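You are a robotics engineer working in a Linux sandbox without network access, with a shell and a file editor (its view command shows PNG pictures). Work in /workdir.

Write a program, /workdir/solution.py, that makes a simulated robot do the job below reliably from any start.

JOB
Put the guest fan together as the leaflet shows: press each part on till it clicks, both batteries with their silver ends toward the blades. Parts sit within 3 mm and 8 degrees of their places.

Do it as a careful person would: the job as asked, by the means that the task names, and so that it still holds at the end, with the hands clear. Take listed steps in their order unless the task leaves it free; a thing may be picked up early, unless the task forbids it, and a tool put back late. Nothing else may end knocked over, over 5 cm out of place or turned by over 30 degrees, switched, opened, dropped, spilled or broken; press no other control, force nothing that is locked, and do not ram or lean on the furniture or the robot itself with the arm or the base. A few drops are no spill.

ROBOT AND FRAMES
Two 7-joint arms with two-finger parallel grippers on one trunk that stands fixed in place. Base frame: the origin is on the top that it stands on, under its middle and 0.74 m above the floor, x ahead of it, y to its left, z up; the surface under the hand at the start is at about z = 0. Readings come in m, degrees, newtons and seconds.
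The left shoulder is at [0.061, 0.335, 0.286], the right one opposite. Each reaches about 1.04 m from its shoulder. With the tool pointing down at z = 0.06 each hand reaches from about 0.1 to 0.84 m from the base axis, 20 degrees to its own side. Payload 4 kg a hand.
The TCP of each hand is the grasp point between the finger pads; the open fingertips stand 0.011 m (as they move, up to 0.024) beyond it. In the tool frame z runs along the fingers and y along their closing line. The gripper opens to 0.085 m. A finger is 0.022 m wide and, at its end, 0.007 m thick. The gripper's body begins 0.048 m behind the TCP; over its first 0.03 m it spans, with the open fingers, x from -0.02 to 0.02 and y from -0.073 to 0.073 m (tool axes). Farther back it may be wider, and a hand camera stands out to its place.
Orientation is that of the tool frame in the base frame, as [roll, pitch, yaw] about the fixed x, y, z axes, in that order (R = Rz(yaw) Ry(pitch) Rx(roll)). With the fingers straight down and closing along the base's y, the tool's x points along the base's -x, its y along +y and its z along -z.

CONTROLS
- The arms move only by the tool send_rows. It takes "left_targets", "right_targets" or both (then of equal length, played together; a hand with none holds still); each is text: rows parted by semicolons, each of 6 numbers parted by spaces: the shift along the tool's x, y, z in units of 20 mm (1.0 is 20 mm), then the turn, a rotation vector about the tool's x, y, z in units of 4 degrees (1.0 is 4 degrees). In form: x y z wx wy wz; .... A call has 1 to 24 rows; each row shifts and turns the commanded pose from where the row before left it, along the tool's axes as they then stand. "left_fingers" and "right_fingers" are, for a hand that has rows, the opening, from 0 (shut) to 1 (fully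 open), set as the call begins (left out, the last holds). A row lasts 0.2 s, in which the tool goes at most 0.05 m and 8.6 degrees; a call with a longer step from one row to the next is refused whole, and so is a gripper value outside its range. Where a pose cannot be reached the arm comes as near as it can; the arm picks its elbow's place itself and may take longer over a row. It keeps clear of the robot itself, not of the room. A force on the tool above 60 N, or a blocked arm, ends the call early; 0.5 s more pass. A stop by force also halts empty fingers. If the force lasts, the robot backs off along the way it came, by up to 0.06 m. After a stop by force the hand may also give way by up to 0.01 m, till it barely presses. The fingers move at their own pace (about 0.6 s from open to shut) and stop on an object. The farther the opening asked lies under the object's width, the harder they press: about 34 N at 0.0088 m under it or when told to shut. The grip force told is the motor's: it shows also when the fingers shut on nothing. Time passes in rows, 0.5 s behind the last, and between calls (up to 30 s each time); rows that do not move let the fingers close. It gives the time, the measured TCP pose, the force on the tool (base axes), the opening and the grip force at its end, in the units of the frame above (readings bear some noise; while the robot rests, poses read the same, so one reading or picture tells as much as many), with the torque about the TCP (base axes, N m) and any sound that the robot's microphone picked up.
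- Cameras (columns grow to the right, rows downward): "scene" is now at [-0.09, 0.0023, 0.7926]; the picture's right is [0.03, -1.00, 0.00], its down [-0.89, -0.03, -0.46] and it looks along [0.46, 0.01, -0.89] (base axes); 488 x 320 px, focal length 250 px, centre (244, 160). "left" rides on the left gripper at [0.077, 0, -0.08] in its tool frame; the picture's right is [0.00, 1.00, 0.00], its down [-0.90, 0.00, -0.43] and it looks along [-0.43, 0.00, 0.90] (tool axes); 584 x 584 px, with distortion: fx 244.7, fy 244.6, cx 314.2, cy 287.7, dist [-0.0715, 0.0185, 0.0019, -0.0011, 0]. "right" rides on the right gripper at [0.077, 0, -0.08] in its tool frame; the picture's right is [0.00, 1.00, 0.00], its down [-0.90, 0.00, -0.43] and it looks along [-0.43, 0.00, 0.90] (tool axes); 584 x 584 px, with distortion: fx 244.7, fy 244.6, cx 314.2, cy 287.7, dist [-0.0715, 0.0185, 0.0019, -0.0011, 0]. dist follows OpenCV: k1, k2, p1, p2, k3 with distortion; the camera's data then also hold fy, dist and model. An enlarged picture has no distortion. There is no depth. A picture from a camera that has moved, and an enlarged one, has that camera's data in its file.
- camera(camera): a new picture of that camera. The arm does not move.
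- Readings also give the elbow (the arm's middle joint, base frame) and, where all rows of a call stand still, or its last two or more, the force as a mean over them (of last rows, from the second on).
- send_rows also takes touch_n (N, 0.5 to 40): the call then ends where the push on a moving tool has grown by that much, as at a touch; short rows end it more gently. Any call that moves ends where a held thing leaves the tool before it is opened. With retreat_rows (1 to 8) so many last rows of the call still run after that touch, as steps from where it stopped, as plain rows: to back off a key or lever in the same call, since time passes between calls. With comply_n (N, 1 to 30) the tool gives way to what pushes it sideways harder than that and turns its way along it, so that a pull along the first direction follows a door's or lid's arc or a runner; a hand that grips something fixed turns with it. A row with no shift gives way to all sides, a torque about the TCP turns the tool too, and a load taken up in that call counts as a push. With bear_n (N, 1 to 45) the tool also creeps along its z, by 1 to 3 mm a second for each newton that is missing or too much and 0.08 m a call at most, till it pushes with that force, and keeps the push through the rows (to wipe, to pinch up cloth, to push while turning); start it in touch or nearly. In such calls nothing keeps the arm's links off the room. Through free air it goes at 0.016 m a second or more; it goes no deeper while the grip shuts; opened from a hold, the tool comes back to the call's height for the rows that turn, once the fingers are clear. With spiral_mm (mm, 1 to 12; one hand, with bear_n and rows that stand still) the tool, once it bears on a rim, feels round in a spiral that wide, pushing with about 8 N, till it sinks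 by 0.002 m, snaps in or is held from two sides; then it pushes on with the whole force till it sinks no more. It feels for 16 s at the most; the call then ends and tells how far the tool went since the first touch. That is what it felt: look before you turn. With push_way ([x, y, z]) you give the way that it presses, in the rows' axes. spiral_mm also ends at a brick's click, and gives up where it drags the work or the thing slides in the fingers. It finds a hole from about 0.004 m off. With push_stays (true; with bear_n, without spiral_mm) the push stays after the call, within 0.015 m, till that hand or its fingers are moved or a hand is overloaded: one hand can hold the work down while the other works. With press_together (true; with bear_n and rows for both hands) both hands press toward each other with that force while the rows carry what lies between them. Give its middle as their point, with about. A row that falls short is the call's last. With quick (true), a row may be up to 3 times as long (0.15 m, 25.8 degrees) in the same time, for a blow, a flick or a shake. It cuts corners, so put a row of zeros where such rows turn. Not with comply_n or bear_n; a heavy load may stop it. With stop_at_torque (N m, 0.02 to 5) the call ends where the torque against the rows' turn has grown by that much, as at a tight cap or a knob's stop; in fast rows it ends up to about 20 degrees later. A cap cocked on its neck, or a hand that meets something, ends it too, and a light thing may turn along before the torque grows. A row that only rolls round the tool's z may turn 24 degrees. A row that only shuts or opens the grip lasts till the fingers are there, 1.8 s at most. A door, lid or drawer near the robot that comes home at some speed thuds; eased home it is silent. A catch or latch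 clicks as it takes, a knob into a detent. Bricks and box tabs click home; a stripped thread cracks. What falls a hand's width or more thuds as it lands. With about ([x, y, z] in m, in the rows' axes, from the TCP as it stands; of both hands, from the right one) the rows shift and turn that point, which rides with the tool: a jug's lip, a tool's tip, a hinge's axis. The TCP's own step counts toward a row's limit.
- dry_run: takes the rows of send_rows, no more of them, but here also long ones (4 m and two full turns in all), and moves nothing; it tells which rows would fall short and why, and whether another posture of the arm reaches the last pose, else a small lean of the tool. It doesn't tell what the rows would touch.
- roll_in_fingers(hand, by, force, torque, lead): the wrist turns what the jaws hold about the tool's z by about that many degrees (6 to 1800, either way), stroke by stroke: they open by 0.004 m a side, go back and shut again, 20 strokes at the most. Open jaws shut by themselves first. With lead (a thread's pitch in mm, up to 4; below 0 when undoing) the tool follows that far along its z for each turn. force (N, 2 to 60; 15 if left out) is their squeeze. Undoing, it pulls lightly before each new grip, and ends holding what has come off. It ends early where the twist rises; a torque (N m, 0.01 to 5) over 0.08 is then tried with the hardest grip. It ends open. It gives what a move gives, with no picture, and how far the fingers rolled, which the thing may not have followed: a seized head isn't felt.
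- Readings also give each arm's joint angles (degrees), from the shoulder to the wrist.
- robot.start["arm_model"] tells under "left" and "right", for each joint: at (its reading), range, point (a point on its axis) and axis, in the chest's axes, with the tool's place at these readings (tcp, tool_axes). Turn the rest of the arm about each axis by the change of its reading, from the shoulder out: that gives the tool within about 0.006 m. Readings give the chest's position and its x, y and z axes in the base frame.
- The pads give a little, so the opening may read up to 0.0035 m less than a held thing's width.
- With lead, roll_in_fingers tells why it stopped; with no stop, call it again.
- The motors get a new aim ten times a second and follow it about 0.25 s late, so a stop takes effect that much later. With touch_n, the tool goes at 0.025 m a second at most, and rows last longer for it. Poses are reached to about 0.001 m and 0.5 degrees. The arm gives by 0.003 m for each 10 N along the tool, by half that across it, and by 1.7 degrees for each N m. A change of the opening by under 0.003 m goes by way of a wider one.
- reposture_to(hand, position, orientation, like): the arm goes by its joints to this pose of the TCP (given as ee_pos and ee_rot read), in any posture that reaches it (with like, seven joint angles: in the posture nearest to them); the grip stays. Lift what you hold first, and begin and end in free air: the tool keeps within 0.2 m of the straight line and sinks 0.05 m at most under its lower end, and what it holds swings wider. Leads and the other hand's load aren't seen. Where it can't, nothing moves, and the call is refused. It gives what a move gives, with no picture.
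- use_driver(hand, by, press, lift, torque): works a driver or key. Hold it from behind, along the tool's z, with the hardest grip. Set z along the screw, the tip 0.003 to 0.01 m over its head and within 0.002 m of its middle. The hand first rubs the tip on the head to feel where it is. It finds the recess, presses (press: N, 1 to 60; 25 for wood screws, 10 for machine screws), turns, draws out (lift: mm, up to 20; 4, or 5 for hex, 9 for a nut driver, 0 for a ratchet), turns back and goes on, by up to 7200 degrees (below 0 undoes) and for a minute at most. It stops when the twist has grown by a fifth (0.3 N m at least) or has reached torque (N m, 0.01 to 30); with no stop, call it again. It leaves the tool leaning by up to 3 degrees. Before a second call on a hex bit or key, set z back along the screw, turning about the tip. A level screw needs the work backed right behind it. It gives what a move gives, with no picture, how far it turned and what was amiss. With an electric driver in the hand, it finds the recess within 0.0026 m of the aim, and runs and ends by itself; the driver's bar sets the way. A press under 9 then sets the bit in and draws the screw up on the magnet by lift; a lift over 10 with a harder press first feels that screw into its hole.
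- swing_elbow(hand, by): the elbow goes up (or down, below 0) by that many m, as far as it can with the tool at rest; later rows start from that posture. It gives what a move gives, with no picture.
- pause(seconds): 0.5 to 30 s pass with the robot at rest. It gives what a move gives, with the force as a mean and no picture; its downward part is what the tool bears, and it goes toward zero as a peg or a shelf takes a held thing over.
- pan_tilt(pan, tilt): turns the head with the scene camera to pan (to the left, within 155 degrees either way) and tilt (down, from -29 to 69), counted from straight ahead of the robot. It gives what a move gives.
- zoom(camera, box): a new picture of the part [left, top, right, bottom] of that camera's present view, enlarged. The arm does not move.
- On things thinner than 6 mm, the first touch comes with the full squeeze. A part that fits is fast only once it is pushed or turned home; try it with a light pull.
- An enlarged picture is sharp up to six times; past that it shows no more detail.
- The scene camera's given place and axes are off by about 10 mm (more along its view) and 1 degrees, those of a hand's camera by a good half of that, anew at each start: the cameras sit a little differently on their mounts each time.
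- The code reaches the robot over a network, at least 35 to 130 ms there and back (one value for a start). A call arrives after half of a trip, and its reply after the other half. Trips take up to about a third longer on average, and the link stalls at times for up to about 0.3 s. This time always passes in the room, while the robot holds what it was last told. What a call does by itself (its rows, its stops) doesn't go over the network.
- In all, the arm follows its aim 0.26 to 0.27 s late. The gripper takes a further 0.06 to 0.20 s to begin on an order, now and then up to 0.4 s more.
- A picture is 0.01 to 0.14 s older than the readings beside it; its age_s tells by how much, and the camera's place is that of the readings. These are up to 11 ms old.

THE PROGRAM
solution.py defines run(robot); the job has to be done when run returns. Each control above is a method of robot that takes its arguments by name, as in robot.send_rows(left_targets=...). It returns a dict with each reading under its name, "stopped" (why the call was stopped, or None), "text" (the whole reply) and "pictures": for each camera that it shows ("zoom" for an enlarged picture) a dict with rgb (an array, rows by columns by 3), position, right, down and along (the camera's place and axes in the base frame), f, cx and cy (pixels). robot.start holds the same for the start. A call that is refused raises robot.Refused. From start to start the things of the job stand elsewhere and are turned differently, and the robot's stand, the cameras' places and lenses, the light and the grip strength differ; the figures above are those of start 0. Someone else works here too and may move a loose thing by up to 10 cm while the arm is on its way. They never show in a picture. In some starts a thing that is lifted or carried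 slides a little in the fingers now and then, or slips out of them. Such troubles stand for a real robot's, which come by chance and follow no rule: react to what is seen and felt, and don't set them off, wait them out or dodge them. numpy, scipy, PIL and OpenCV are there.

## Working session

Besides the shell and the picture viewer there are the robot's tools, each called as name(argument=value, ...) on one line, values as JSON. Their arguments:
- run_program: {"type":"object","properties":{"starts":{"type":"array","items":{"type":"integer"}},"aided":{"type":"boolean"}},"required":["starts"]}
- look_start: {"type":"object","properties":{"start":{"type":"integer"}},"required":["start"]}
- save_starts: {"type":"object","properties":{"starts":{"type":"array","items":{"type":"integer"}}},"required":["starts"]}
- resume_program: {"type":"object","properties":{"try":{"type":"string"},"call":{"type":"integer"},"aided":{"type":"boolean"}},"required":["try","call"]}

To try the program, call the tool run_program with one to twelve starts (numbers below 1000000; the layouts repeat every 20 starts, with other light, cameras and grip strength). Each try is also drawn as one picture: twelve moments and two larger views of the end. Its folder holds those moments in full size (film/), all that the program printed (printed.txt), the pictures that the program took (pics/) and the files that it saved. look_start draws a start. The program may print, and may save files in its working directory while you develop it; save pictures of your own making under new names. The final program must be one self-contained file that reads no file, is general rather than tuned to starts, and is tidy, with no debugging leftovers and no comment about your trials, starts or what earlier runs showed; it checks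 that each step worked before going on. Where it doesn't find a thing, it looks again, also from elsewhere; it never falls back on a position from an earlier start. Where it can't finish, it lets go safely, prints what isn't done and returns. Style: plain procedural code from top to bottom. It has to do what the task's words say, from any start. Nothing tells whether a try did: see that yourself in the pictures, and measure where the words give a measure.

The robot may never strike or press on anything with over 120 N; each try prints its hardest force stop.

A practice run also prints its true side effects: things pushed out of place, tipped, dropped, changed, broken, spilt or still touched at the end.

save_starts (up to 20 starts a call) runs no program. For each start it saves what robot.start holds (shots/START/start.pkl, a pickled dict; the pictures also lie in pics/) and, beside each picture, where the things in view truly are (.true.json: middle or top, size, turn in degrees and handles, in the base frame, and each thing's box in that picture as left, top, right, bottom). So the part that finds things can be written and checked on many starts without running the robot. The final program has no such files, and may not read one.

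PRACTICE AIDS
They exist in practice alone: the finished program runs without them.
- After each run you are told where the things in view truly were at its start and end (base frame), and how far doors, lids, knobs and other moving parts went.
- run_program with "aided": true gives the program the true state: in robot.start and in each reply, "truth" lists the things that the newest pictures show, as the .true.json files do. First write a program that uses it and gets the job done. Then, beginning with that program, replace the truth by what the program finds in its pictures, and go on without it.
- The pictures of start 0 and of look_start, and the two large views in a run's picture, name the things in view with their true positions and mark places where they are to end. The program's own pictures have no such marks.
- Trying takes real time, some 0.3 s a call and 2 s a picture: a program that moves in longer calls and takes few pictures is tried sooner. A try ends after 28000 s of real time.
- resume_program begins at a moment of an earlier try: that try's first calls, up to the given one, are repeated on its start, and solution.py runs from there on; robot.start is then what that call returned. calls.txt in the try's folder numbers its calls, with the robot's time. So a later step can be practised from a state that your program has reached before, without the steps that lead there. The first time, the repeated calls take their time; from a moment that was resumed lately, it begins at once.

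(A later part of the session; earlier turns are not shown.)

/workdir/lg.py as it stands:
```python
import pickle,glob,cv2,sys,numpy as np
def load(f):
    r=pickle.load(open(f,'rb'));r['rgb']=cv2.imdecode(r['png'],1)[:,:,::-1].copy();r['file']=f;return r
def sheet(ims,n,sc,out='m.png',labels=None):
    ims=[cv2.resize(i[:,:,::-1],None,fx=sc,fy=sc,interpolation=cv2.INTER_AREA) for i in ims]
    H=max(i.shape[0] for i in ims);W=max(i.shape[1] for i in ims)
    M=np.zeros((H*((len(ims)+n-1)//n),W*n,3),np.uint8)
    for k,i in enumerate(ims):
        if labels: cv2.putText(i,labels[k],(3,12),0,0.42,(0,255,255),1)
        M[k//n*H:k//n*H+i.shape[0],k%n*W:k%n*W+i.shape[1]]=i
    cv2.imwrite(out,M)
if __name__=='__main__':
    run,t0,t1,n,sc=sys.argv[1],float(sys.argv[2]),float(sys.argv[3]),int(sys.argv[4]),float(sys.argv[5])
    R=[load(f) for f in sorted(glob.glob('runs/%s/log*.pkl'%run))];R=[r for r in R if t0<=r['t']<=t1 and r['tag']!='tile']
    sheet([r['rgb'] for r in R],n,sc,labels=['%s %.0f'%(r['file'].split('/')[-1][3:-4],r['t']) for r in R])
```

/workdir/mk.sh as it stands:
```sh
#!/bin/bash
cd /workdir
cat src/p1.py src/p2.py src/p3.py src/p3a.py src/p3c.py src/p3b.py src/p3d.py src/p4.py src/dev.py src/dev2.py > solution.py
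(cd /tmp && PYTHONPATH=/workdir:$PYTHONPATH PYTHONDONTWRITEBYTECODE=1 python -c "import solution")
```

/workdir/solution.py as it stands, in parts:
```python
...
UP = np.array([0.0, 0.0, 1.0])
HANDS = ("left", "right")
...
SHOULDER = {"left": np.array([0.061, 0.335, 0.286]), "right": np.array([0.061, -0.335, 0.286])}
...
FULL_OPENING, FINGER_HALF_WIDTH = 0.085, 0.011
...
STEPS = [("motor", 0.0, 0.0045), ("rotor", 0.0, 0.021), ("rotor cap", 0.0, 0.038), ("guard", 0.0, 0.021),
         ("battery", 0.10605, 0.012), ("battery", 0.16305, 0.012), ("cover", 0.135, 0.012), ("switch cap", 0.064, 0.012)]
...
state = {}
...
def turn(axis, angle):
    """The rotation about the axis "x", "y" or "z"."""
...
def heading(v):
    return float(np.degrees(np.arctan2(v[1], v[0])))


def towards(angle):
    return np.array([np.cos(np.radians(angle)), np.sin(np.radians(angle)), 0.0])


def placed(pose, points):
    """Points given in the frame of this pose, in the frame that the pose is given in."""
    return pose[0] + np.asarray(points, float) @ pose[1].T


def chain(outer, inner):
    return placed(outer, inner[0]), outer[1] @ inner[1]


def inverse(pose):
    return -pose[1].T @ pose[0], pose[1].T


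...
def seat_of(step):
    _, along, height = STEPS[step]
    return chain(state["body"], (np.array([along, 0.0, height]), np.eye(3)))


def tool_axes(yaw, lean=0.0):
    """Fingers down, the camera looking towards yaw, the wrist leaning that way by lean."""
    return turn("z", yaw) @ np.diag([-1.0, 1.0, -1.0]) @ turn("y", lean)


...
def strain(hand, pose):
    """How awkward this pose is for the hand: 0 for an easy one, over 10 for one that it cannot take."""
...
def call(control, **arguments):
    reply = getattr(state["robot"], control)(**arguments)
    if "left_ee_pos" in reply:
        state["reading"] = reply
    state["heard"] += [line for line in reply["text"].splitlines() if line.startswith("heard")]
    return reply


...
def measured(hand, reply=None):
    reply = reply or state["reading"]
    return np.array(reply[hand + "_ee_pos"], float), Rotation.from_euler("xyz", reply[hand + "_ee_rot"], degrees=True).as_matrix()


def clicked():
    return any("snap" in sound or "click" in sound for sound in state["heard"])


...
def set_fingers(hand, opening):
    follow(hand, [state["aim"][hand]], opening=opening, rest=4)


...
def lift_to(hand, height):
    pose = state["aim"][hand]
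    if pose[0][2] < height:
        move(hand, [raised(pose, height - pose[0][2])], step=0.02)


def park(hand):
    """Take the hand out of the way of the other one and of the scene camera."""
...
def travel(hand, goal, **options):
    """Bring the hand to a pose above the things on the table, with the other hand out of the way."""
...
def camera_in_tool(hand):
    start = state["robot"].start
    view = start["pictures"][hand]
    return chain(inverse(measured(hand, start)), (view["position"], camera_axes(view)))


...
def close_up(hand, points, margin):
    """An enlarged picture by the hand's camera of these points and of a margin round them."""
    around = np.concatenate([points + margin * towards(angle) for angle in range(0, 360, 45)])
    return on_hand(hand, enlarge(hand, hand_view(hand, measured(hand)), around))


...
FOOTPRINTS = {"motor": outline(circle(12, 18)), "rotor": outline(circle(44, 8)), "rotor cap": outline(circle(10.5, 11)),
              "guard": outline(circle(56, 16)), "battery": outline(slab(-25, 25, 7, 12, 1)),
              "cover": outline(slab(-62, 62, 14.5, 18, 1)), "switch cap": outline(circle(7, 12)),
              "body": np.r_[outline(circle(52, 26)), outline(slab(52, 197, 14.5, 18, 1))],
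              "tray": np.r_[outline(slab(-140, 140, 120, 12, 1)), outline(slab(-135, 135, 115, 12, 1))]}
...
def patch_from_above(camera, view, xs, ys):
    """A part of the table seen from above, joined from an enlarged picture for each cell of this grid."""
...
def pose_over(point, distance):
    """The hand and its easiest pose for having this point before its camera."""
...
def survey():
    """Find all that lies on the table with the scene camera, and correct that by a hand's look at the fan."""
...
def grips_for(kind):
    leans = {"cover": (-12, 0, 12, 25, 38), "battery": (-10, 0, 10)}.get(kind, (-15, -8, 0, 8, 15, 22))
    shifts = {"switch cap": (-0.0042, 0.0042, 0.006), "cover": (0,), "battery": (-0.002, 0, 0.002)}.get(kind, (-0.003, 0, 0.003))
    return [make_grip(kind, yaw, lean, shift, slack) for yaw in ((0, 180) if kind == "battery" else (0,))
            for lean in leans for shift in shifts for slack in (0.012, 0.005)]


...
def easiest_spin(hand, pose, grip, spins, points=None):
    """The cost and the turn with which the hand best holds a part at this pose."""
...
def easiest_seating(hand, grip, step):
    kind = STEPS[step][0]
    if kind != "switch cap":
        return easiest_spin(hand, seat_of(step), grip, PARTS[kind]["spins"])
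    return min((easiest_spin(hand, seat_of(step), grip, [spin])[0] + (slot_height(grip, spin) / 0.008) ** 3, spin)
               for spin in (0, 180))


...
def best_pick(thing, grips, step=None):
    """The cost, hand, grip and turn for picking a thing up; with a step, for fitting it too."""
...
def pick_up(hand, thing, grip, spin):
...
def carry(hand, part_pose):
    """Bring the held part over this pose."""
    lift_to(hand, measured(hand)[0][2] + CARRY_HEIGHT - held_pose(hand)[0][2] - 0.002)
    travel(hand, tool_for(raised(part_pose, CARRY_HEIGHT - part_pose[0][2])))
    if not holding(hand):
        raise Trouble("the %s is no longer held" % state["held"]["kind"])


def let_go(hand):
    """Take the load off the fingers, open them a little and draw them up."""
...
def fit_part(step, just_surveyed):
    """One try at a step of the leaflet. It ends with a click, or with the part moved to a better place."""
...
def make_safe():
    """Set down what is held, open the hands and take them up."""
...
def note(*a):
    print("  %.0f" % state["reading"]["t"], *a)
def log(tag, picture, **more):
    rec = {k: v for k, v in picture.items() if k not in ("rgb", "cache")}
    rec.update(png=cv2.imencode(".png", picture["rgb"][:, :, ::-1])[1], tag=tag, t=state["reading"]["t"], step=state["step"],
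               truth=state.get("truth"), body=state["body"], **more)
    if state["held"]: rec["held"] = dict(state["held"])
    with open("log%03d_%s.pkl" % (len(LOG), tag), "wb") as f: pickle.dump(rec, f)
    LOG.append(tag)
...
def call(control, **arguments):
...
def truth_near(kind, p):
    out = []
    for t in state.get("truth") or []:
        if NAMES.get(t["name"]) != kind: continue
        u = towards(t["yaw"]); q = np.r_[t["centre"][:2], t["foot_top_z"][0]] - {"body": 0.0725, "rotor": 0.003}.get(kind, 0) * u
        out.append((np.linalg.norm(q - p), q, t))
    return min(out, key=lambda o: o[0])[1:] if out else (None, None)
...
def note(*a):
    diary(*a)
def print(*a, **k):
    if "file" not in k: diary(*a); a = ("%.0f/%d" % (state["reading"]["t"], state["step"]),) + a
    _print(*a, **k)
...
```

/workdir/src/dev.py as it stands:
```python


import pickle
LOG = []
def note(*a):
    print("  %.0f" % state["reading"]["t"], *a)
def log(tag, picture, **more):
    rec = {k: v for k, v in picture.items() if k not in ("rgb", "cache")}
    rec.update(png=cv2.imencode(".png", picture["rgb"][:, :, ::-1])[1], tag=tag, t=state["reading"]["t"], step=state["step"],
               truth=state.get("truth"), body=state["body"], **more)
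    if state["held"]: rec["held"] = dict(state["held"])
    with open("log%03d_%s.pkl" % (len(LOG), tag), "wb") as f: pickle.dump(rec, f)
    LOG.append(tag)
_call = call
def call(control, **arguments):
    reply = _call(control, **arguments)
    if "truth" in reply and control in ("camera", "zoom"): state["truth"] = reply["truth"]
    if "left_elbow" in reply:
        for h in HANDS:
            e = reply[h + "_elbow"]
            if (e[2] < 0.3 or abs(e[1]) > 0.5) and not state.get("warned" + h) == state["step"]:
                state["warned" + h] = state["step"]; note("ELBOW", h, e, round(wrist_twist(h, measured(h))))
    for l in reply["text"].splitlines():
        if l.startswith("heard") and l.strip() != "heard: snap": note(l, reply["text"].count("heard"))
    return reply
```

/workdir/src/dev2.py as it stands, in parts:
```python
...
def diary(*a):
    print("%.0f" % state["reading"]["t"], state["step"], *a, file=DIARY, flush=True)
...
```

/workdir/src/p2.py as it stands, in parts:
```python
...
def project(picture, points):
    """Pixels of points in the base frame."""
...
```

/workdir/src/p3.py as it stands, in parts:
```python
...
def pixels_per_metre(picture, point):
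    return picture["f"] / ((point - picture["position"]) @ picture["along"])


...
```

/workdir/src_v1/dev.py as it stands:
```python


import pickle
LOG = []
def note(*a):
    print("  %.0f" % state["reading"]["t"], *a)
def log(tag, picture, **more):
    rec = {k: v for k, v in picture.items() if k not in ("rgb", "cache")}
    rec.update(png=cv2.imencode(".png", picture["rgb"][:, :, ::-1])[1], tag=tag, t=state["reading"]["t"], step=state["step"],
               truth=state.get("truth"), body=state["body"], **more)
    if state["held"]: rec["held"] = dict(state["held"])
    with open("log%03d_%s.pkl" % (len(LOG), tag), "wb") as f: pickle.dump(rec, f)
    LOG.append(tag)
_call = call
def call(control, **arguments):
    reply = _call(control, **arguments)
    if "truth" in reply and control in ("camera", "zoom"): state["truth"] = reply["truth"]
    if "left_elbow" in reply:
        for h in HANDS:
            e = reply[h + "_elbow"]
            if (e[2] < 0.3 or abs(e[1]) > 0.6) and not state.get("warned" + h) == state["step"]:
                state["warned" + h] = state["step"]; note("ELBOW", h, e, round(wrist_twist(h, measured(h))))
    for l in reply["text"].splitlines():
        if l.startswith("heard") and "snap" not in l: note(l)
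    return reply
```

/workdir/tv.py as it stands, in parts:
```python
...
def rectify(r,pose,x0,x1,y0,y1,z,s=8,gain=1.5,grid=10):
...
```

```bash
cd /workdir && cp solution.py /tmp/sol_v2.py && rm -rf src_v2 && cp -r src src_v2 && cat > src/x9.py <<'E'


def views_of(point, kind):
    hand = pose_over(point, 0.2)[0]
    for spin in (-60, 0, 60):
        choices = []
        for give in (0, 20, -20, 40, -40):
            for lean in (0, 12, -10):
                R = tool_axes(heading(point - SHOULDER[hand]) + 180 + spin + give, lean)
                camera = chain((np.zeros(3), R), camera_in_tool(hand))
                pose = (point - camera[0] - 0.2 * camera[1][:, 2], R)
                choices.append((strain(hand, pose) + abs(give) / 20 + abs(lean) / 10, pose))
        cost, pose = min(choices, key=lambda c: c[0])
        if cost > 12: continue
        travel(hand, pose, opening=FULL_OPENING, rest=2)
        picture = close_up(hand, point[None], 0.085)
        log("fall", picture, kind=kind, point=point, hand=hand, things=list(state["things"]))


def run(robot):
    state.update(robot=robot, reading=robot.start, heard=[], parked=dict.fromkeys(HANDS, False), leaflet=None, body=None,
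                 things=[], held=None, failed=[], mistaken=[], last_place=np.zeros(3), step=0, mounts={})
    state["aim"] = {hand: measured(hand) for hand in HANDS}
    rng = np.random.default_rng(int(robot.start["pictures"]["scene"]["rgb"].sum()))
    upto = rng.choice([0, 1, 2, 3, 4, 6], p=[0.25, 0.2, 0.2, 0.1, 0.15, 0.1])
    lost_track, tries = True, 0
    make_safe(); survey(); lost_track = False
    while state["step"] < upto and tries < 3:
        tries += 1
        try:
            if lost_track:
                make_safe()
                survey()
            fit_part(state["step"], lost_track)
            lost_track = False
        except (Trouble, robot.Refused) as trouble:
            lost_track = True
        if clicked():
            state.update(step=state["step"] + 1, heard=[], failed=[], mistaken=[])
            tries = 0
    todo = [t for t in state["things"] if t["kind"] != "tray"]
    first = STEPS[state["step"]][0]
    todo.sort(key=lambda t: (t["kind"] != first, t["kind"] in ("guard", "cover", "rotor"), rng.random()))
    out = []
    for thing in todo:
        kind = thing["kind"]
        try:
            cost, hand, grip, spin = best_pick(thing, grips_for(kind), [s[0] for s in STEPS].index(kind))
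            if cost > 15: continue
            pick_up(hand, thing, grip, spin)
            seat = seat_of([s[0] for s in STEPS].index(kind))[0]
            at = seat * [1, 1, 0] + towards(rng.uniform(0, 360)) * rng.uniform(0.004, 0.03 + np.abs(FOOTPRINTS[kind][:, 0]).max() + 0.02 * (kind in ("motor", "rotor", "rotor cap", "guard")))
            spin = easiest_spin(hand, (at + 0.03 * UP, np.eye(3)), grip, range(0, 360, 30))[1] + rng.uniform(-20, 20)
            if kind in ("cover", "battery") and rng.random() < 0.6:
                spin = heading(state["body"][1][:, 0]) + easiest_seating(hand, grip, [s[0] for s in STEPS].index(kind))[1] + rng.uniform(-25, 25)
            carry(hand, (at, turn("z", spin)))
            set_fingers(hand, grip["width"] + 0.01)
            state["held"] = None
            lift_to(hand, 0.13)
            call("camera", camera=hand)
            q, t = truth_near(kind, at)
            if t is None:
                park(hand); call("camera", camera="scene"); q, t = truth_near(kind, at)
            if t is None:
                out.append((kind, None)); continue
            c = np.array(t["centre"])
            out.append("%s @%s->%s tilt%d" % (kind, (placed(inverse(state["body"]), at)[:2] * 1e3).round().astype(int).tolist(), (placed(inverse(state["body"]), c) * 1e3).round().astype(int).tolist(), t["tilt"]))
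            if np.linalg.norm(c - at) < 0.2:
                views_of(c * [1, 1, 0] + 0.02 * UP + towards(rng.uniform(0, 360)) * rng.uniform(0, 0.02), kind)
        except (Trouble, robot.Refused) as trouble:
            note("trouble", trouble)
            if state["held"]: let_go(state["held"]["hand"])
            lift_to(hand, 0.13)
    make_safe()
    call("pan_tilt", pan=0, tilt=62)
    patch_from_above("scene", call("camera", camera="scene")["pictures"]["scene"], np.linspace(0.04, 0.65, 4), np.linspace(-0.62, 0.62, 5))
    print("; ".join(map(str, out)))
E
./mk.sh && cat src/x9.py >> solution.py
```

```text
(no output)
```

run_program(starts=[100,101,103,106,108,113,114,117], aided=true)

```text
start 100: the program ran to its end; ended at 344 s after 264 calls; force stops 0; side effects: none; picture: runs/029_start100/film.png
truly, at the start (base frame, m): fan body middle [0.274, 0.043, 0.013], turned -12.0 degrees; fan motor middle [0.2, 0.162, 0.015], turned -36.0 degrees; five-blade rotor middle [0.301, 0.343, 0.016], turned -105.0 degrees; rotor cap middle [0.451, 0.094, 0.006], turned 92.0 degrees; fan guard middle [0.436, 0.305, 0.021], turned -90.0 degrees; blue battery middle [0.36, -0.285, 0.012], turned -111.0 degrees; blue battery middle [0.466, -0.041, 0.007], turned -99.0 degrees; battery cover middle [0.31, -0.097, 0.009], turned -30.0 degrees; switch cap middle [0.46, -0.112, 0.006], turned 24.0 degrees; guest fan leaflet middle [0.626, -0.012, 0.133], turned -91.0 degrees; fan head tray middle [0.371, 0.295, 0.006], turned -90.0 degrees; fan handle tray middle [0.335, -0.306, 0.006], turned -92.0 degrees
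truly, at the end (base frame, m): fan body middle [0.275, 0.046, 0.013], turned -12.0 degrees; fan motor middle [0.204, 0.061, 0.019], turned -48.0 degrees; five-blade rotor middle [0.218, 0.136, 0.023], turned -117.0 degrees; rotor cap middle [0.196, 0.082, 0.013], turned -42.0 degrees; fan guard middle [0.163, 0.066, 0.034], turned -136.0 degrees; blue battery middle [0.369, -0.357, 0.012], turned -117.0 degrees; blue battery middle [0.263, -0.044, 0.007], turned -72.0 degrees; battery cover middle [0.346, -0.088, 0.015], turned -25.0 degrees; switch cap middle [0.289, -0.177, 0.007], turned -104.0 degrees
343/1 rotor @[7, 85]->[-1, 76, 24] tilt23; rotor cap @[-4, 11]->[-12, 22, 13] tilt136; switch cap @[91, -16]->[111, -94, 7] tilt88; battery @[69, -23]->[80, -89, 7] tilt0; cover @[142, -18]->[170, -114, 15] tilt90; guard @[-18, 0]->[-41, -1, 34] tilt20

start 101: the program ran to its end; ended at 430 s after 317 calls; force stops 0; side effects: none; picture: runs/029_start101/film.png
truly, at the start (base frame, m): fan body middle [0.326, 0.059, 0.013], turned -2.0 degrees; fan motor middle [0.209, -0.11, 0.015], turned -151.0 degrees; five-blade rotor middle [0.284, 0.24, 0.016], turned 116.0 degrees; rotor cap middle [0.254, -0.045, 0.006], turned 21.0 degrees; fan guard middle [0.396, 0.313, 0.021], turned -75.0 degrees; blue battery middle [0.314, -0.155, 0.007], turned -122.0 degrees; blue battery middle [0.341, -0.332, 0.012], turned -8.0 degrees; battery cover middle [0.427, -0.345, 0.014], turned 109.0 degrees; switch cap middle [0.198, -0.211, 0.006], turned 142.0 degrees; fan head tray middle [0.336, 0.286, 0.006], turned -75.0 degrees; guest fan leaflet middle [0.645, -0.131, 0.133], turned -87.0 degrees; fan handle tray middle [0.371, -0.325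, 0.006], turned -90.0 degrees
truly, at the end (base frame, m): fan body middle [0.324, 0.06, 0.013], turned -2.0 degrees; five-blade rotor middle [0.25, 0.066, 0.032], turned 115.0 degrees; rotor cap middle [0.251, 0.063, 0.044], turned 19.0 degrees; fan guard middle [0.318, 0.048, 0.04], turned -109.0 degrees; blue battery middle [0.4, -0.081, 0.007], turned 20.0 degrees; blue battery middle [0.373, -0.076, 0.007], turned 31.0 degrees; battery cover middle [0.427, -0.007, 0.009], turned -176.0 degrees; switch cap middle [0.449, -0.061, 0.006], turned -173.0 degrees
429/3 guard @[63, -4]->[69, -6, 41] tilt13; battery @[89, -9]->[146, -115, 7] tilt113; battery @[97, -16]->[127, -135, 7] tilt88; switch cap @[74, -33]->[203, -117, 6] tilt0; cover @[177, -59]->[179, -64, 9] tilt0

start 103: the program ran to its end; ended at 374 s after 285 calls; force stops 0; side effects: none; picture: runs/029_start103/film.png
truly, at the start (base frame, m): fan body middle [0.401, -0.129, 0.013], turned -114.0 degrees; fan motor middle [0.17, 0.012, 0.015], turned 4.0 degrees; five-blade rotor middle [0.266, 0.195, 0.016], turned 100.0 degrees; rotor cap middle [0.275, -0.031, 0.006], turned 95.0 degrees; fan guard middle [0.397, 0.252, 0.021], turned -160.0 degrees; blue battery middle [0.315, -0.509, 0.012], turned -19.0 degrees; blue battery middle [0.151, -0.186, 0.007], turned 11.0 degrees; battery cover middle [0.199, -0.336, 0.009], turned -92.0 degrees; switch cap middle [0.271, -0.198, 0.006], turned -141.0 degrees; fan head tray middle [0.347, 0.195, 0.006], turned -80.0 degrees; guest fan leaflet middle [0.654, -0.138, 0.133], turned -90.0 degrees; fan handle tray middle [0.371, -0.425, 0.006], turned -90.0 degrees
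truly, at the end (base frame, m): fan body middle [0.405, -0.126, 0.013], turned -115.0 degrees; five-blade rotor middle [0.433, -0.06, 0.032], turned 153.0 degrees; fan guard middle [0.436, -0.061, 0.037], turned -110.0 degrees; blue battery middle [0.306, -0.193, 0.007], turned 173.0 degrees; blue battery middle [0.437, -0.183, 0.007], turned -17.0 degrees; battery cover middle [0.199, -0.336, 0.009], turned -92.0 degrees; switch cap middle [0.429, -0.136, 0.006], turned 42.0 degrees
373/4 battery @[148, -12]->[174, -60, 7] tilt117; battery @[109, 49]->[109, 53, 7] tilt18; switch cap @[72, 7]->[70, 26, 6] tilt180

start 106: the program ran to its end; ended at 394 s after 281 calls; force stops 0; side effects: none; picture: runs/029_start106/film.png
truly, at the start (base frame, m): fan body middle [0.377, -0.026, 0.013], turned 89.0 degrees; fan motor middle [0.185, -0.027, 0.015], turned 124.0 degrees; five-blade rotor middle [0.274, 0.251, 0.016], turned 145.0 degrees; rotor cap middle [0.513, 0.005, 0.006], turned -174.0 degrees; fan guard middle [0.422, 0.287, 0.021], turned -89.0 degrees; blue battery middle [0.486, -0.081, 0.007], turned -46.0 degrees; blue battery middle [0.297, -0.073, 0.007], turned -90.0 degrees; battery cover middle [0.455, -0.289, 0.014], turned -85.0 degrees; switch cap middle [0.202, -0.24, 0.006], turned -44.0 degrees; guest fan leaflet middle [0.648, -0.096, 0.133], turned -90.0 degrees; fan head tray middle [0.357, 0.275, 0.006], turned -89.0 degrees; fan handle tray middle [0.376, -0.333, 0.006], turned -91.0 degrees
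truly, at the end (base frame, m): fan body middle [0.377, -0.028, 0.013], turned 89.0 degrees; fan motor middle [0.376, -0.1, 0.019], turned 94.0 degrees; five-blade rotor middle [0.391, -0.07, 0.039], turned 93.0 degrees; rotor cap middle [0.351, -0.082, 0.013], turned 162.0 degrees; fan guard middle [0.377, -0.147, 0.033], turned -152.0 degrees; blue battery middle [0.417, 0.004, 0.007], turned 83.0 degrees; blue battery middle [0.31, -0.028, 0.007], turned -83.0 degrees; battery cover middle [0.455, -0.289, 0.014], turned -85.0 degrees; switch cap middle [0.33, -0.005, 0.006], turned -148.0 degrees
394/1 rotor @[20, -18]->[27, -15, 38] tilt7; battery @[106, 20]->[70, 67, 7] tilt126; battery @[106, -39]->[104, -39, 7] tilt18; switch cap @[62, 8]->[93, 48, 6] tilt0; rotor cap @[11, 10]->[16, 25, 13] tilt87; guard @[-47, 3]->[-48, -2, 33] tilt19

start 108: the program crashed; ended at 55 s after 46 calls; force stops 0; side effects: none; picture: runs/029_start108/film.png
truly, at the start (base frame, m): fan body middle [0.347, -0.019, 0.013], turned -84.0 degrees; fan motor middle [0.45, -0.014, 0.015], turned -168.0 degrees; five-blade rotor middle [0.244, 0.331, 0.016], turned -23.0 degrees; rotor cap middle [0.165, -0.136, 0.006], turned -135.0 degrees; fan guard middle [0.377, 0.287, 0.021], turned -179.0 degrees; blue battery middle [0.329, -0.252, 0.012], turned 179.0 degrees; blue battery middle [0.24, -0.12, 0.007], turned -122.0 degrees; battery cover middle [0.456, -0.339, 0.014], turned 105.0 degrees; switch cap middle [0.407, -0.345, 0.011], turned 125.0 degrees; guest fan leaflet middle [0.644, 0.022, 0.133], turned -85.0 degrees; fan head tray middle [0.33, 0.289, 0.006], turned -95.0 degrees; fan handle tray middle [0.34, -0.33, 0.006], turned -77.0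 degrees
truly, at the end (base frame, m): fan body middle [0.386, -0.057, 0.013], turned -83.0 degrees; fan motor middle [0.45, -0.014, 0.015], turned -168.0 degrees; five-blade rotor middle [0.244, 0.331, 0.016], turned -23.0 degrees; rotor cap middle [0.165, -0.136, 0.006], turned -135.0 degrees; fan guard middle [0.377, 0.287, 0.021], turned -179.0 degrees; blue battery middle [0.329, -0.252, 0.012], turned 179.0 degrees; blue battery middle [0.24, -0.12, 0.007], turned -122.0 degrees; battery cover middle [0.456, -0.339, 0.014], turned 105.0 degrees; switch cap middle [0.407, -0.345, 0.011], turned 125.0 degrees; guest fan leaflet middle [0.644, 0.022, 0.133], turned -85.0 degrees; fan handle tray middle [0.34, -0.33, 0.006], turned -77.0 degrees; fan head tray middle [0.33, 0.289, 0.006], turned -95.0 degrees
Traceback (most recent call last):
  File "solution.py", line 1639, in run
    make_safe(); survey(); lost_track = False
                 ~~~~~~^^
  File "solution.py", line 1139, in survey
    calibrate(hand)
    ~~~~~~~~~^^^^^^
  File "solution.py", line 1084, in calibrate
    raise Trouble("the %s hand does not see the marks on the fan" % hand)
<run_path>.Trouble: the left hand does not see the marks on the fan

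start 113: the program ran to its end; ended at 357 s after 262 calls; force stops 0; side effects: none; picture: runs/029_start113/film.png
truly, at the start (base frame, m): fan body middle [0.29, -0.011, 0.013], turned -82.0 degrees; fan motor middle [0.186, 0.108, 0.015], turned 176.0 degrees; five-blade rotor middle [0.216, 0.373, 0.016], turned 42.0 degrees; fan guard middle [0.356, 0.343, 0.021], turned 12.0 degrees; blue battery middle [0.413, -0.091, 0.007], turned -24.0 degrees; blue battery middle [0.194, -0.291, 0.012], turned 100.0 degrees; battery cover middle [0.34, -0.338, 0.014], turned 88.0 degrees; switch cap middle [0.192, -0.057, 0.006], turned 179.0 degrees; fan head tray middle [0.302, 0.314, 0.006], turned -90.0 degrees; guest fan leaflet middle [0.606, 0.076, 0.133], turned -94.0 degrees; fan handle tray middle [0.31, -0.31, 0.006], turned -84.0 degrees
truly, at the end (base frame, m): fan body middle [0.29, -0.011, 0.013], turned -82.0 degrees; fan motor middle [0.303, 0.103, 0.041], turned 160.0 degrees; five-blade rotor middle [0.225, -0.003, 0.029], turned -52.0 degrees; rotor cap middle [0.254, 0.048, 0.009], turned 43.0 degrees; fan guard middle [0.223, 0.072, 0.032], turned -28.0 degrees; blue battery middle [0.329, -0.035, 0.007], turned -80.0 degrees; blue battery middle [0.194, -0.291, 0.012], turned 100.0 degrees; battery cover middle [0.212, -0.084, 0.015], turned 74.0 degrees; switch cap middle [0.278, -0.004, 0.018], turned 175.0 degrees
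356/0 motor @[-39, 29]->[-40, 28, 41] tilt0; rotor cap @[11, -42]->[8, -27, 9] tilt180; switch cap @[62, -10]->[63, -10, 18] tilt0; battery @[115, 24]->[100, 36, 7] tilt45; cover @[192, -21]->[133, -86, 15] tilt90; rotor @[45, -70]->[55, -63, 29] tilt29; guard @[-20, -52]->[-19, -55, 32] tilt17

start 114: the program ran to its end; ended at 498 s after 344 calls; force stops 0; side effects: none; picture: runs/029_start114/film.png
truly, at the start (base frame, m): fan body middle [0.385, -0.005, 0.013], turned -52.0 degrees; fan motor middle [0.365, 0.355, 0.02], turned -70.0 degrees; five-blade rotor middle [0.278, 0.309, 0.016], turned -83.0 degrees; rotor cap middle [0.221, 0.012, 0.006], turned 65.0 degrees; fan guard middle [0.401, 0.245, 0.021], turned 95.0 degrees; blue battery middle [0.228, -0.299, 0.012], turned 17.0 degrees; blue battery middle [0.201, -0.049, 0.007], turned -136.0 degrees; battery cover middle [0.368, -0.415, 0.014], turned 124.0 degrees; switch cap middle [0.393, -0.301, 0.011], turned -35.0 degrees; fan head tray middle [0.35, 0.28, 0.006], turned -83.0 degrees; guest fan leaflet middle [0.652, -0.02, 0.133], turned -94.0 degrees; fan handle tray middle [0.331, -0.342, 0.006], turned -111.0 degrees
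truly, at the end (base frame, m): fan body middle [0.385, -0.005, 0.013], turned -52.0 degrees; fan motor middle [0.278, 0.186, 0.017], turned -95.0 degrees; five-blade rotor middle [0.288, 0.25, 0.016], turned -91.0 degrees; rotor cap middle [0.371, 0.044, 0.009], turned 56.0 degrees; fan guard middle [0.371, 0.153, 0.027], turned 88.0 degrees; blue battery middle [0.432, -0.003, 0.013], turned -129.0 degrees; blue battery middle [0.414, -0.105, 0.007], turned -123.0 degrees; battery cover middle [0.368, -0.023, 0.027], turned -168.0 degrees; switch cap middle [0.474, -0.037, 0.007], turned 153.0 degrees
496/0 battery @[140, -27]->[169, -40, 7] tilt171; switch cap @[53, 1]->[153, 50, 7] tilt90; rotor cap @[25, 19]->[26, 19, 9] tilt0; battery @[120, 27]->[107, 22, 16] tilt108; cover @[103, -11]->[75, -24, 27] tilt161

start 117: the program ran to its end; ended at 391 s after 261 calls; force stops 0; side effects: none; picture: runs/029_start117/film.png
truly, at the start (base frame, m): fan body middle [0.324, 0.049, 0.013], turned -88.0 degrees; fan motor middle [0.121, 0.099, 0.015], turned 146.0 degrees; five-blade rotor middle [0.252, 0.334, 0.016], turned -44.0 degrees; rotor cap middle [0.178, 0.181, 0.006], turned -60.0 degrees; fan guard middle [0.39, 0.356, 0.021], turned -94.0 degrees; blue battery middle [0.421, -0.234, 0.012], turned 54.0 degrees; blue battery middle [0.146, -0.195, 0.007], turned -9.0 degrees; battery cover middle [0.126, -0.057, 0.009], turned -145.0 degrees; switch cap middle [0.385, -0.346, 0.011], turned -138.0 degrees; guest fan leaflet middle [0.59, -0.005, 0.133], turned -91.0 degrees; fan head tray middle [0.325, 0.35, 0.006], turned -94.0 degrees; fan handle tray middle [0.329, -0.242, 0.006], turned -90.0 degrees
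truly, at the end (base frame, m): fan body middle [0.323, 0.048, 0.013], turned -88.0 degrees; fan motor middle [0.321, 0.12, 0.019], turned -152.0 degrees; five-blade rotor middle [0.211, 0.369, 0.019], turned -7.0 degrees; rotor cap middle [0.284, 0.132, 0.009], turned -95.0 degrees; fan guard middle [0.305, 0.112, 0.037], turned -126.0 degrees; blue battery middle [0.325, 0.014, 0.026], turned -5.0 degrees; blue battery middle [0.368, 0.013, 0.007], turned 110.0 degrees; battery cover middle [0.126, -0.057, 0.009], turned -145.0 degrees; switch cap middle [0.322, 0.09, 0.009], turned 30.0 degrees
390/1 battery @[74, 7]->[109, 44, 7] tilt117; battery @[134, 4]->[107, 1, 26] tilt145; rotor cap @[-12, -36]->[-12, -36, 9] tilt0; switch cap @[48, 0]->[31, 0, 9] tilt180; guard @[7, -11]->[8, -16, 37] tilt13
```

```bash
cd /workdir && cat > fall.py <<'E'
from tv import *
NAMES2={"fan motor": "motor", "five-blade rotor": "rotor", "rotor cap": "rotor cap", "fan guard": "guard", "blue battery": "battery","battery cover": "cover", "switch cap": "switch cap", "fan body": "body"}
def cases(pat='029*'):
    out=[]
    for d in sorted(glob.glob('runs/'+pat)):
        R=[load(f) for f in sorted(glob.glob(d+'/log*_fall.pkl'))]
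        G={}
        for r in R: G.setdefault(tuple(r['point']),[]).append(r)
        for g in G.values():
            k=g[0]['kind'];T=[t for r in g for t in r['truth'] if NAMES2.get(t['name'])==k]
            t=min(T,key=lambda t:np.linalg.norm(np.array(t['centre'])-g[0]['point'])) if T else None
            out.append(dict(kind=k,views=g,truth=t,run=d[5:]))
    return out
def crop(r,c,half=0.04,n=150):
    p=project(r,np.array(c));h=int(half*pixels_per_metre(r,np.array(c)))
    im=cv2.getRectSubPix(r['rgb'],(2*h,2*h),tuple(map(float,p)))
    return np.clip(cv2.resize(im,(n,n),interpolation=cv2.INTER_AREA)*1.4,0,255).astype(np.uint8)
if __name__=='__main__':
    C=cases();ims=[];lab=[]
    for i,c in enumerate(C):
        if c['kind'] in sys.argv[1].split(',') and c['truth']:
            for r in (c['views']*3)[:3]:
                ims.append(crop(r,c['truth']['centre'],float(sys.argv[2]),140));lab.append('%d t%d'%(i,c['truth']['tilt']))
    sheet(ims,9,1,labels=lab)
E
python fall.py "switch cap,rotor cap,motor" 0.022
```

```text
(no output)
```

View /workdir/m.png

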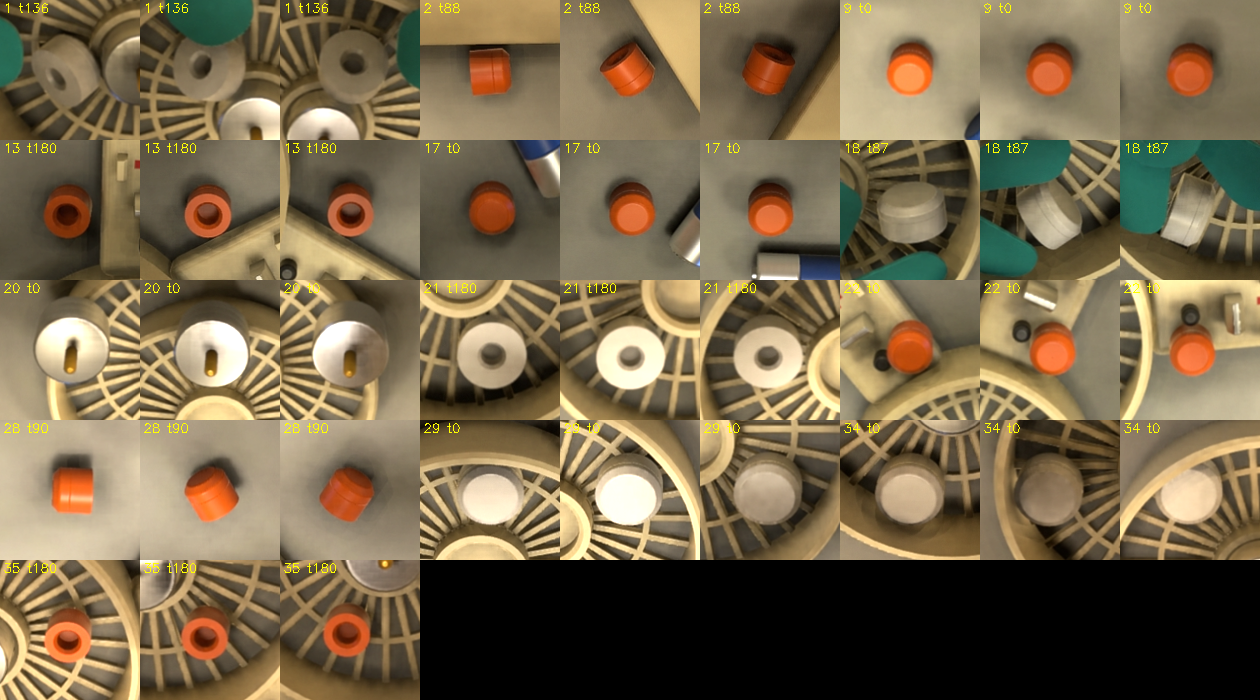

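```bash
cd /workdir && python - <<'E'
from fall import *
C=cases();ims=[];lab=[]
for i,c in enumerate(C):
    if c['kind'] in ('rotor','guard','cover') and c['truth']:
        for r in (c['views']*3)[1:2]:
            ims.append(crop(r,c['truth']['centre'],0.08,250));lab.append('%d t%d n%d'%(i,c['truth']['tilt'],len(c['views'])))
for i,c in enumerate(C):
    if c['kind']=='battery' and c['truth'] and c['truth']['centre'][2]>0.01:
        ims.append(crop(c['views'][1],c['truth']['centre'],0.05,250));lab.append('%d t%d'%(i,c['truth']['tilt']))
sheet(ims,5,1,labels=lab)
E
```

```text
(no output)
```

View /workdir/m.png

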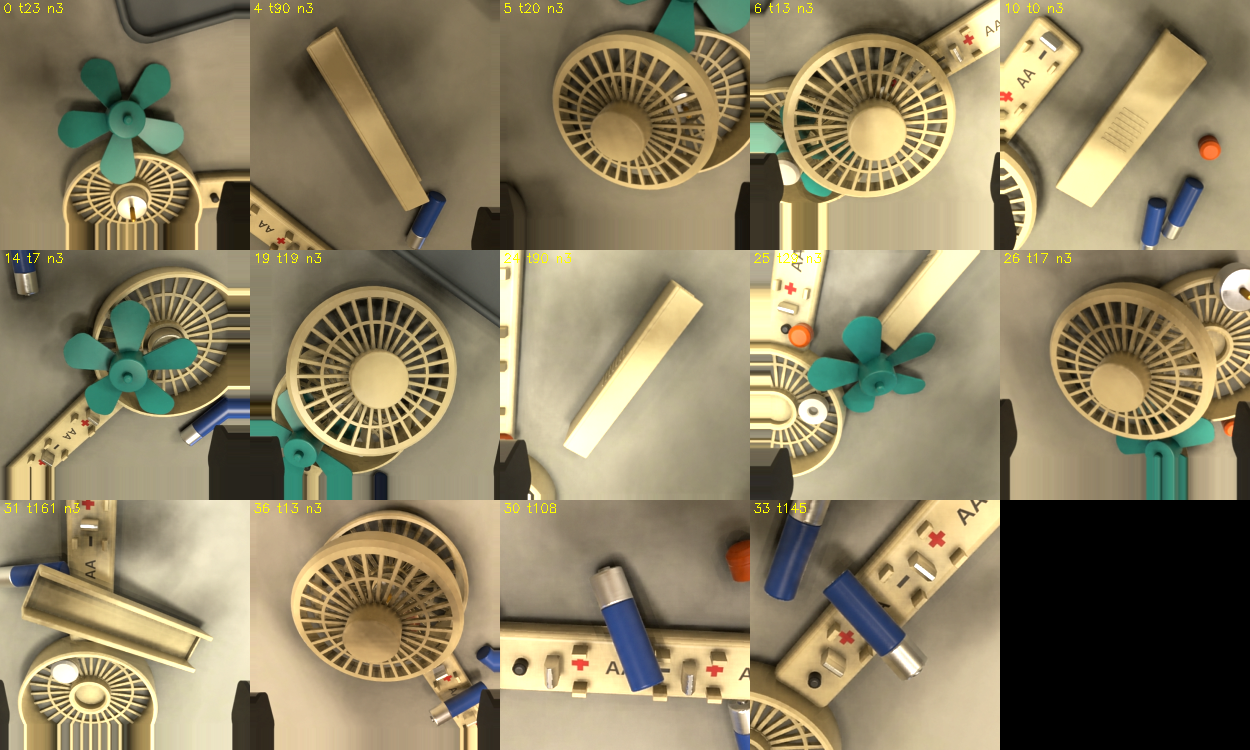

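```bash
cd /workdir && python - <<'E'
import glob,re,numpy as np
D={}
for f in sorted(glob.glob('runs/02[89]*/diary.txt')):
    prev=None
    for l in open(f):
        m=re.match(r'(\d+) (\d) held ([a-z ]+) ([\d.]+) \[([^\]]*)\] T\[([^\]]*)\]',l)
        if ' fit ' in l and 'body' not in l: prev=None
        if m:
            d=np.array(m[5].split(),float);T=np.array(m[6].split(),float)
            if T[2]>2 or float(m[4])<0.45: print(f[5:17],l.strip()[:90])
            else:
                D.setdefault(m[3],[[],[]])[0].append(d[0])
                if prev is not None: D[m[3]][1].append(np.abs(d-prev)[:2].max())
            prev=d
for k,(a,b) in D.items(): print(k,len(a),'x',np.round(np.percentile(a,[0,10,50,90,100]),1),'change',np.round(np.percentile(b,[50,90,100]),1))
E
grep -h "Trying\|trouble" runs/029*/diary.txt | cut -c1-150
```

```text
028_start83/ 117 0 held motor 0.56 [2.8 0.6 0.  1.5] T[-1.6  0.4  3. ] yaw5 tilt0 w23.3
028_start83/ 412 6 held cover 0.85 [0.8 0.1 0.6 0.2] T[-2.1 -0.1  5.7] yaw180 tilt4 w28.8
028_start92/ 200 1 held rotor 0.45 [ 2.4 -0.9 -0.2  0.8] T[-0.  -1.4  4.3] yaw-140 tilt1 w24.0
028_start92/ 296 3 held guard 0.32 [ 1.4 -2.9 -0.2  0.2] T[-0.5 -1.4  4.4] yaw-18 tilt0 w34.5
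028_start92/ 514 6 held cover 0.48 [-1.7 -1.8 -0.9  0.4] T[-3.4 -1.1  3.6] yaw1 tilt9 w30.2
028_start92/ 527 6 held cover 0.57 [-0.9 -1.7  0.  -0.7] T[-2.5 -2.2  4.1] yaw2 tilt9 w30.2
028_start92/ 562 6 held cover 0.71 [-0.2 -0.7  0.1 -0.6] T[-3.9 -1.8  5.4] yaw0 tilt5 w29.6
029_start100 274 1 held cover 0.65 [-0.3  0.5 -0.2 -0.1] T[-0.9  1.9  2.2] yaw-180 tilt1 w29.2
029_start114 137 0 held motor 0.55 [ 3.3 -0.2 -0.1  0.9] T[-1.3 -0.7  2.5] yaw-69 tilt1 w23.2
029_start117 354 1 held guard 0.52 [ 2.3 -0.2  0.2 -1.6] T[ 2.9 -0.9  3.4] yaw-94 tilt0 w34.6
motor 23 x [-2.2 -1.8 -0.3  1.4  2.2] change [0.3 0.8 1.1]
rotor 18 x [-1.4 -1.2 -1.   0.5  1.1] change [0.1 0.3 0.5]
rotor cap 21 x [-1.3 -0.9 -0.4  0.6  1.9] change [0.  0.1 0.1]
guard 19 x [-1.3 -1.2 -0.8 -0.1  0.4] change [0.  0.1 0.1]
battery 32 x [-1.3 -1.1 -0.4  0.6  1.8] change [0.1 0.4 0.4]
cover 10 x [-1.3 -1.3 -0.4  0.3  0.4] change [0. 0. 0.]
switch cap 17 x [-1.5 -1.2 -0.4  0.4  0.7] change [0.2 0.4 0.5]
230 1 trouble the battery is no longer where it was
413 0 trouble the rotor is no longer where it was
484 0 trouble stopped in row 8 (left hand): the held thing left the tool; the commanded pose is now the measured one
141 1 trouble the rotor is no longer held
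```

```bash
cd /workdir && python - <<'E'
from fall import *
C=cases()
ims=[]
for i,z in ((13,0.012),(21,0.0145),(35,0.0155)):
    c=C[i];t=c['truth'];print(t['centre'],t['foot_top_z'])
    for r in c['views'][:2]:
        ims.append(rectify(r,(np.r_[t['centre'][:2],0],np.eye(3)),-13,13,-13,13,t['foot_top_z'][1]*1000,s=8,gain=1.2,grid=2))
for i in (2,28):
    c=C[i];t=c['truth']
    for r in c['views'][:3]:
        ims.append(crop(r,t['centre'],0.013,208))
sheet(ims,6,1)
E
```

```text
[0.429, -0.136, 0.006] [0.0, 0.012]
[0.254, 0.048, 0.009] [0.003, 0.014]
[0.322, 0.09, 0.009] [0.003, 0.015]
```

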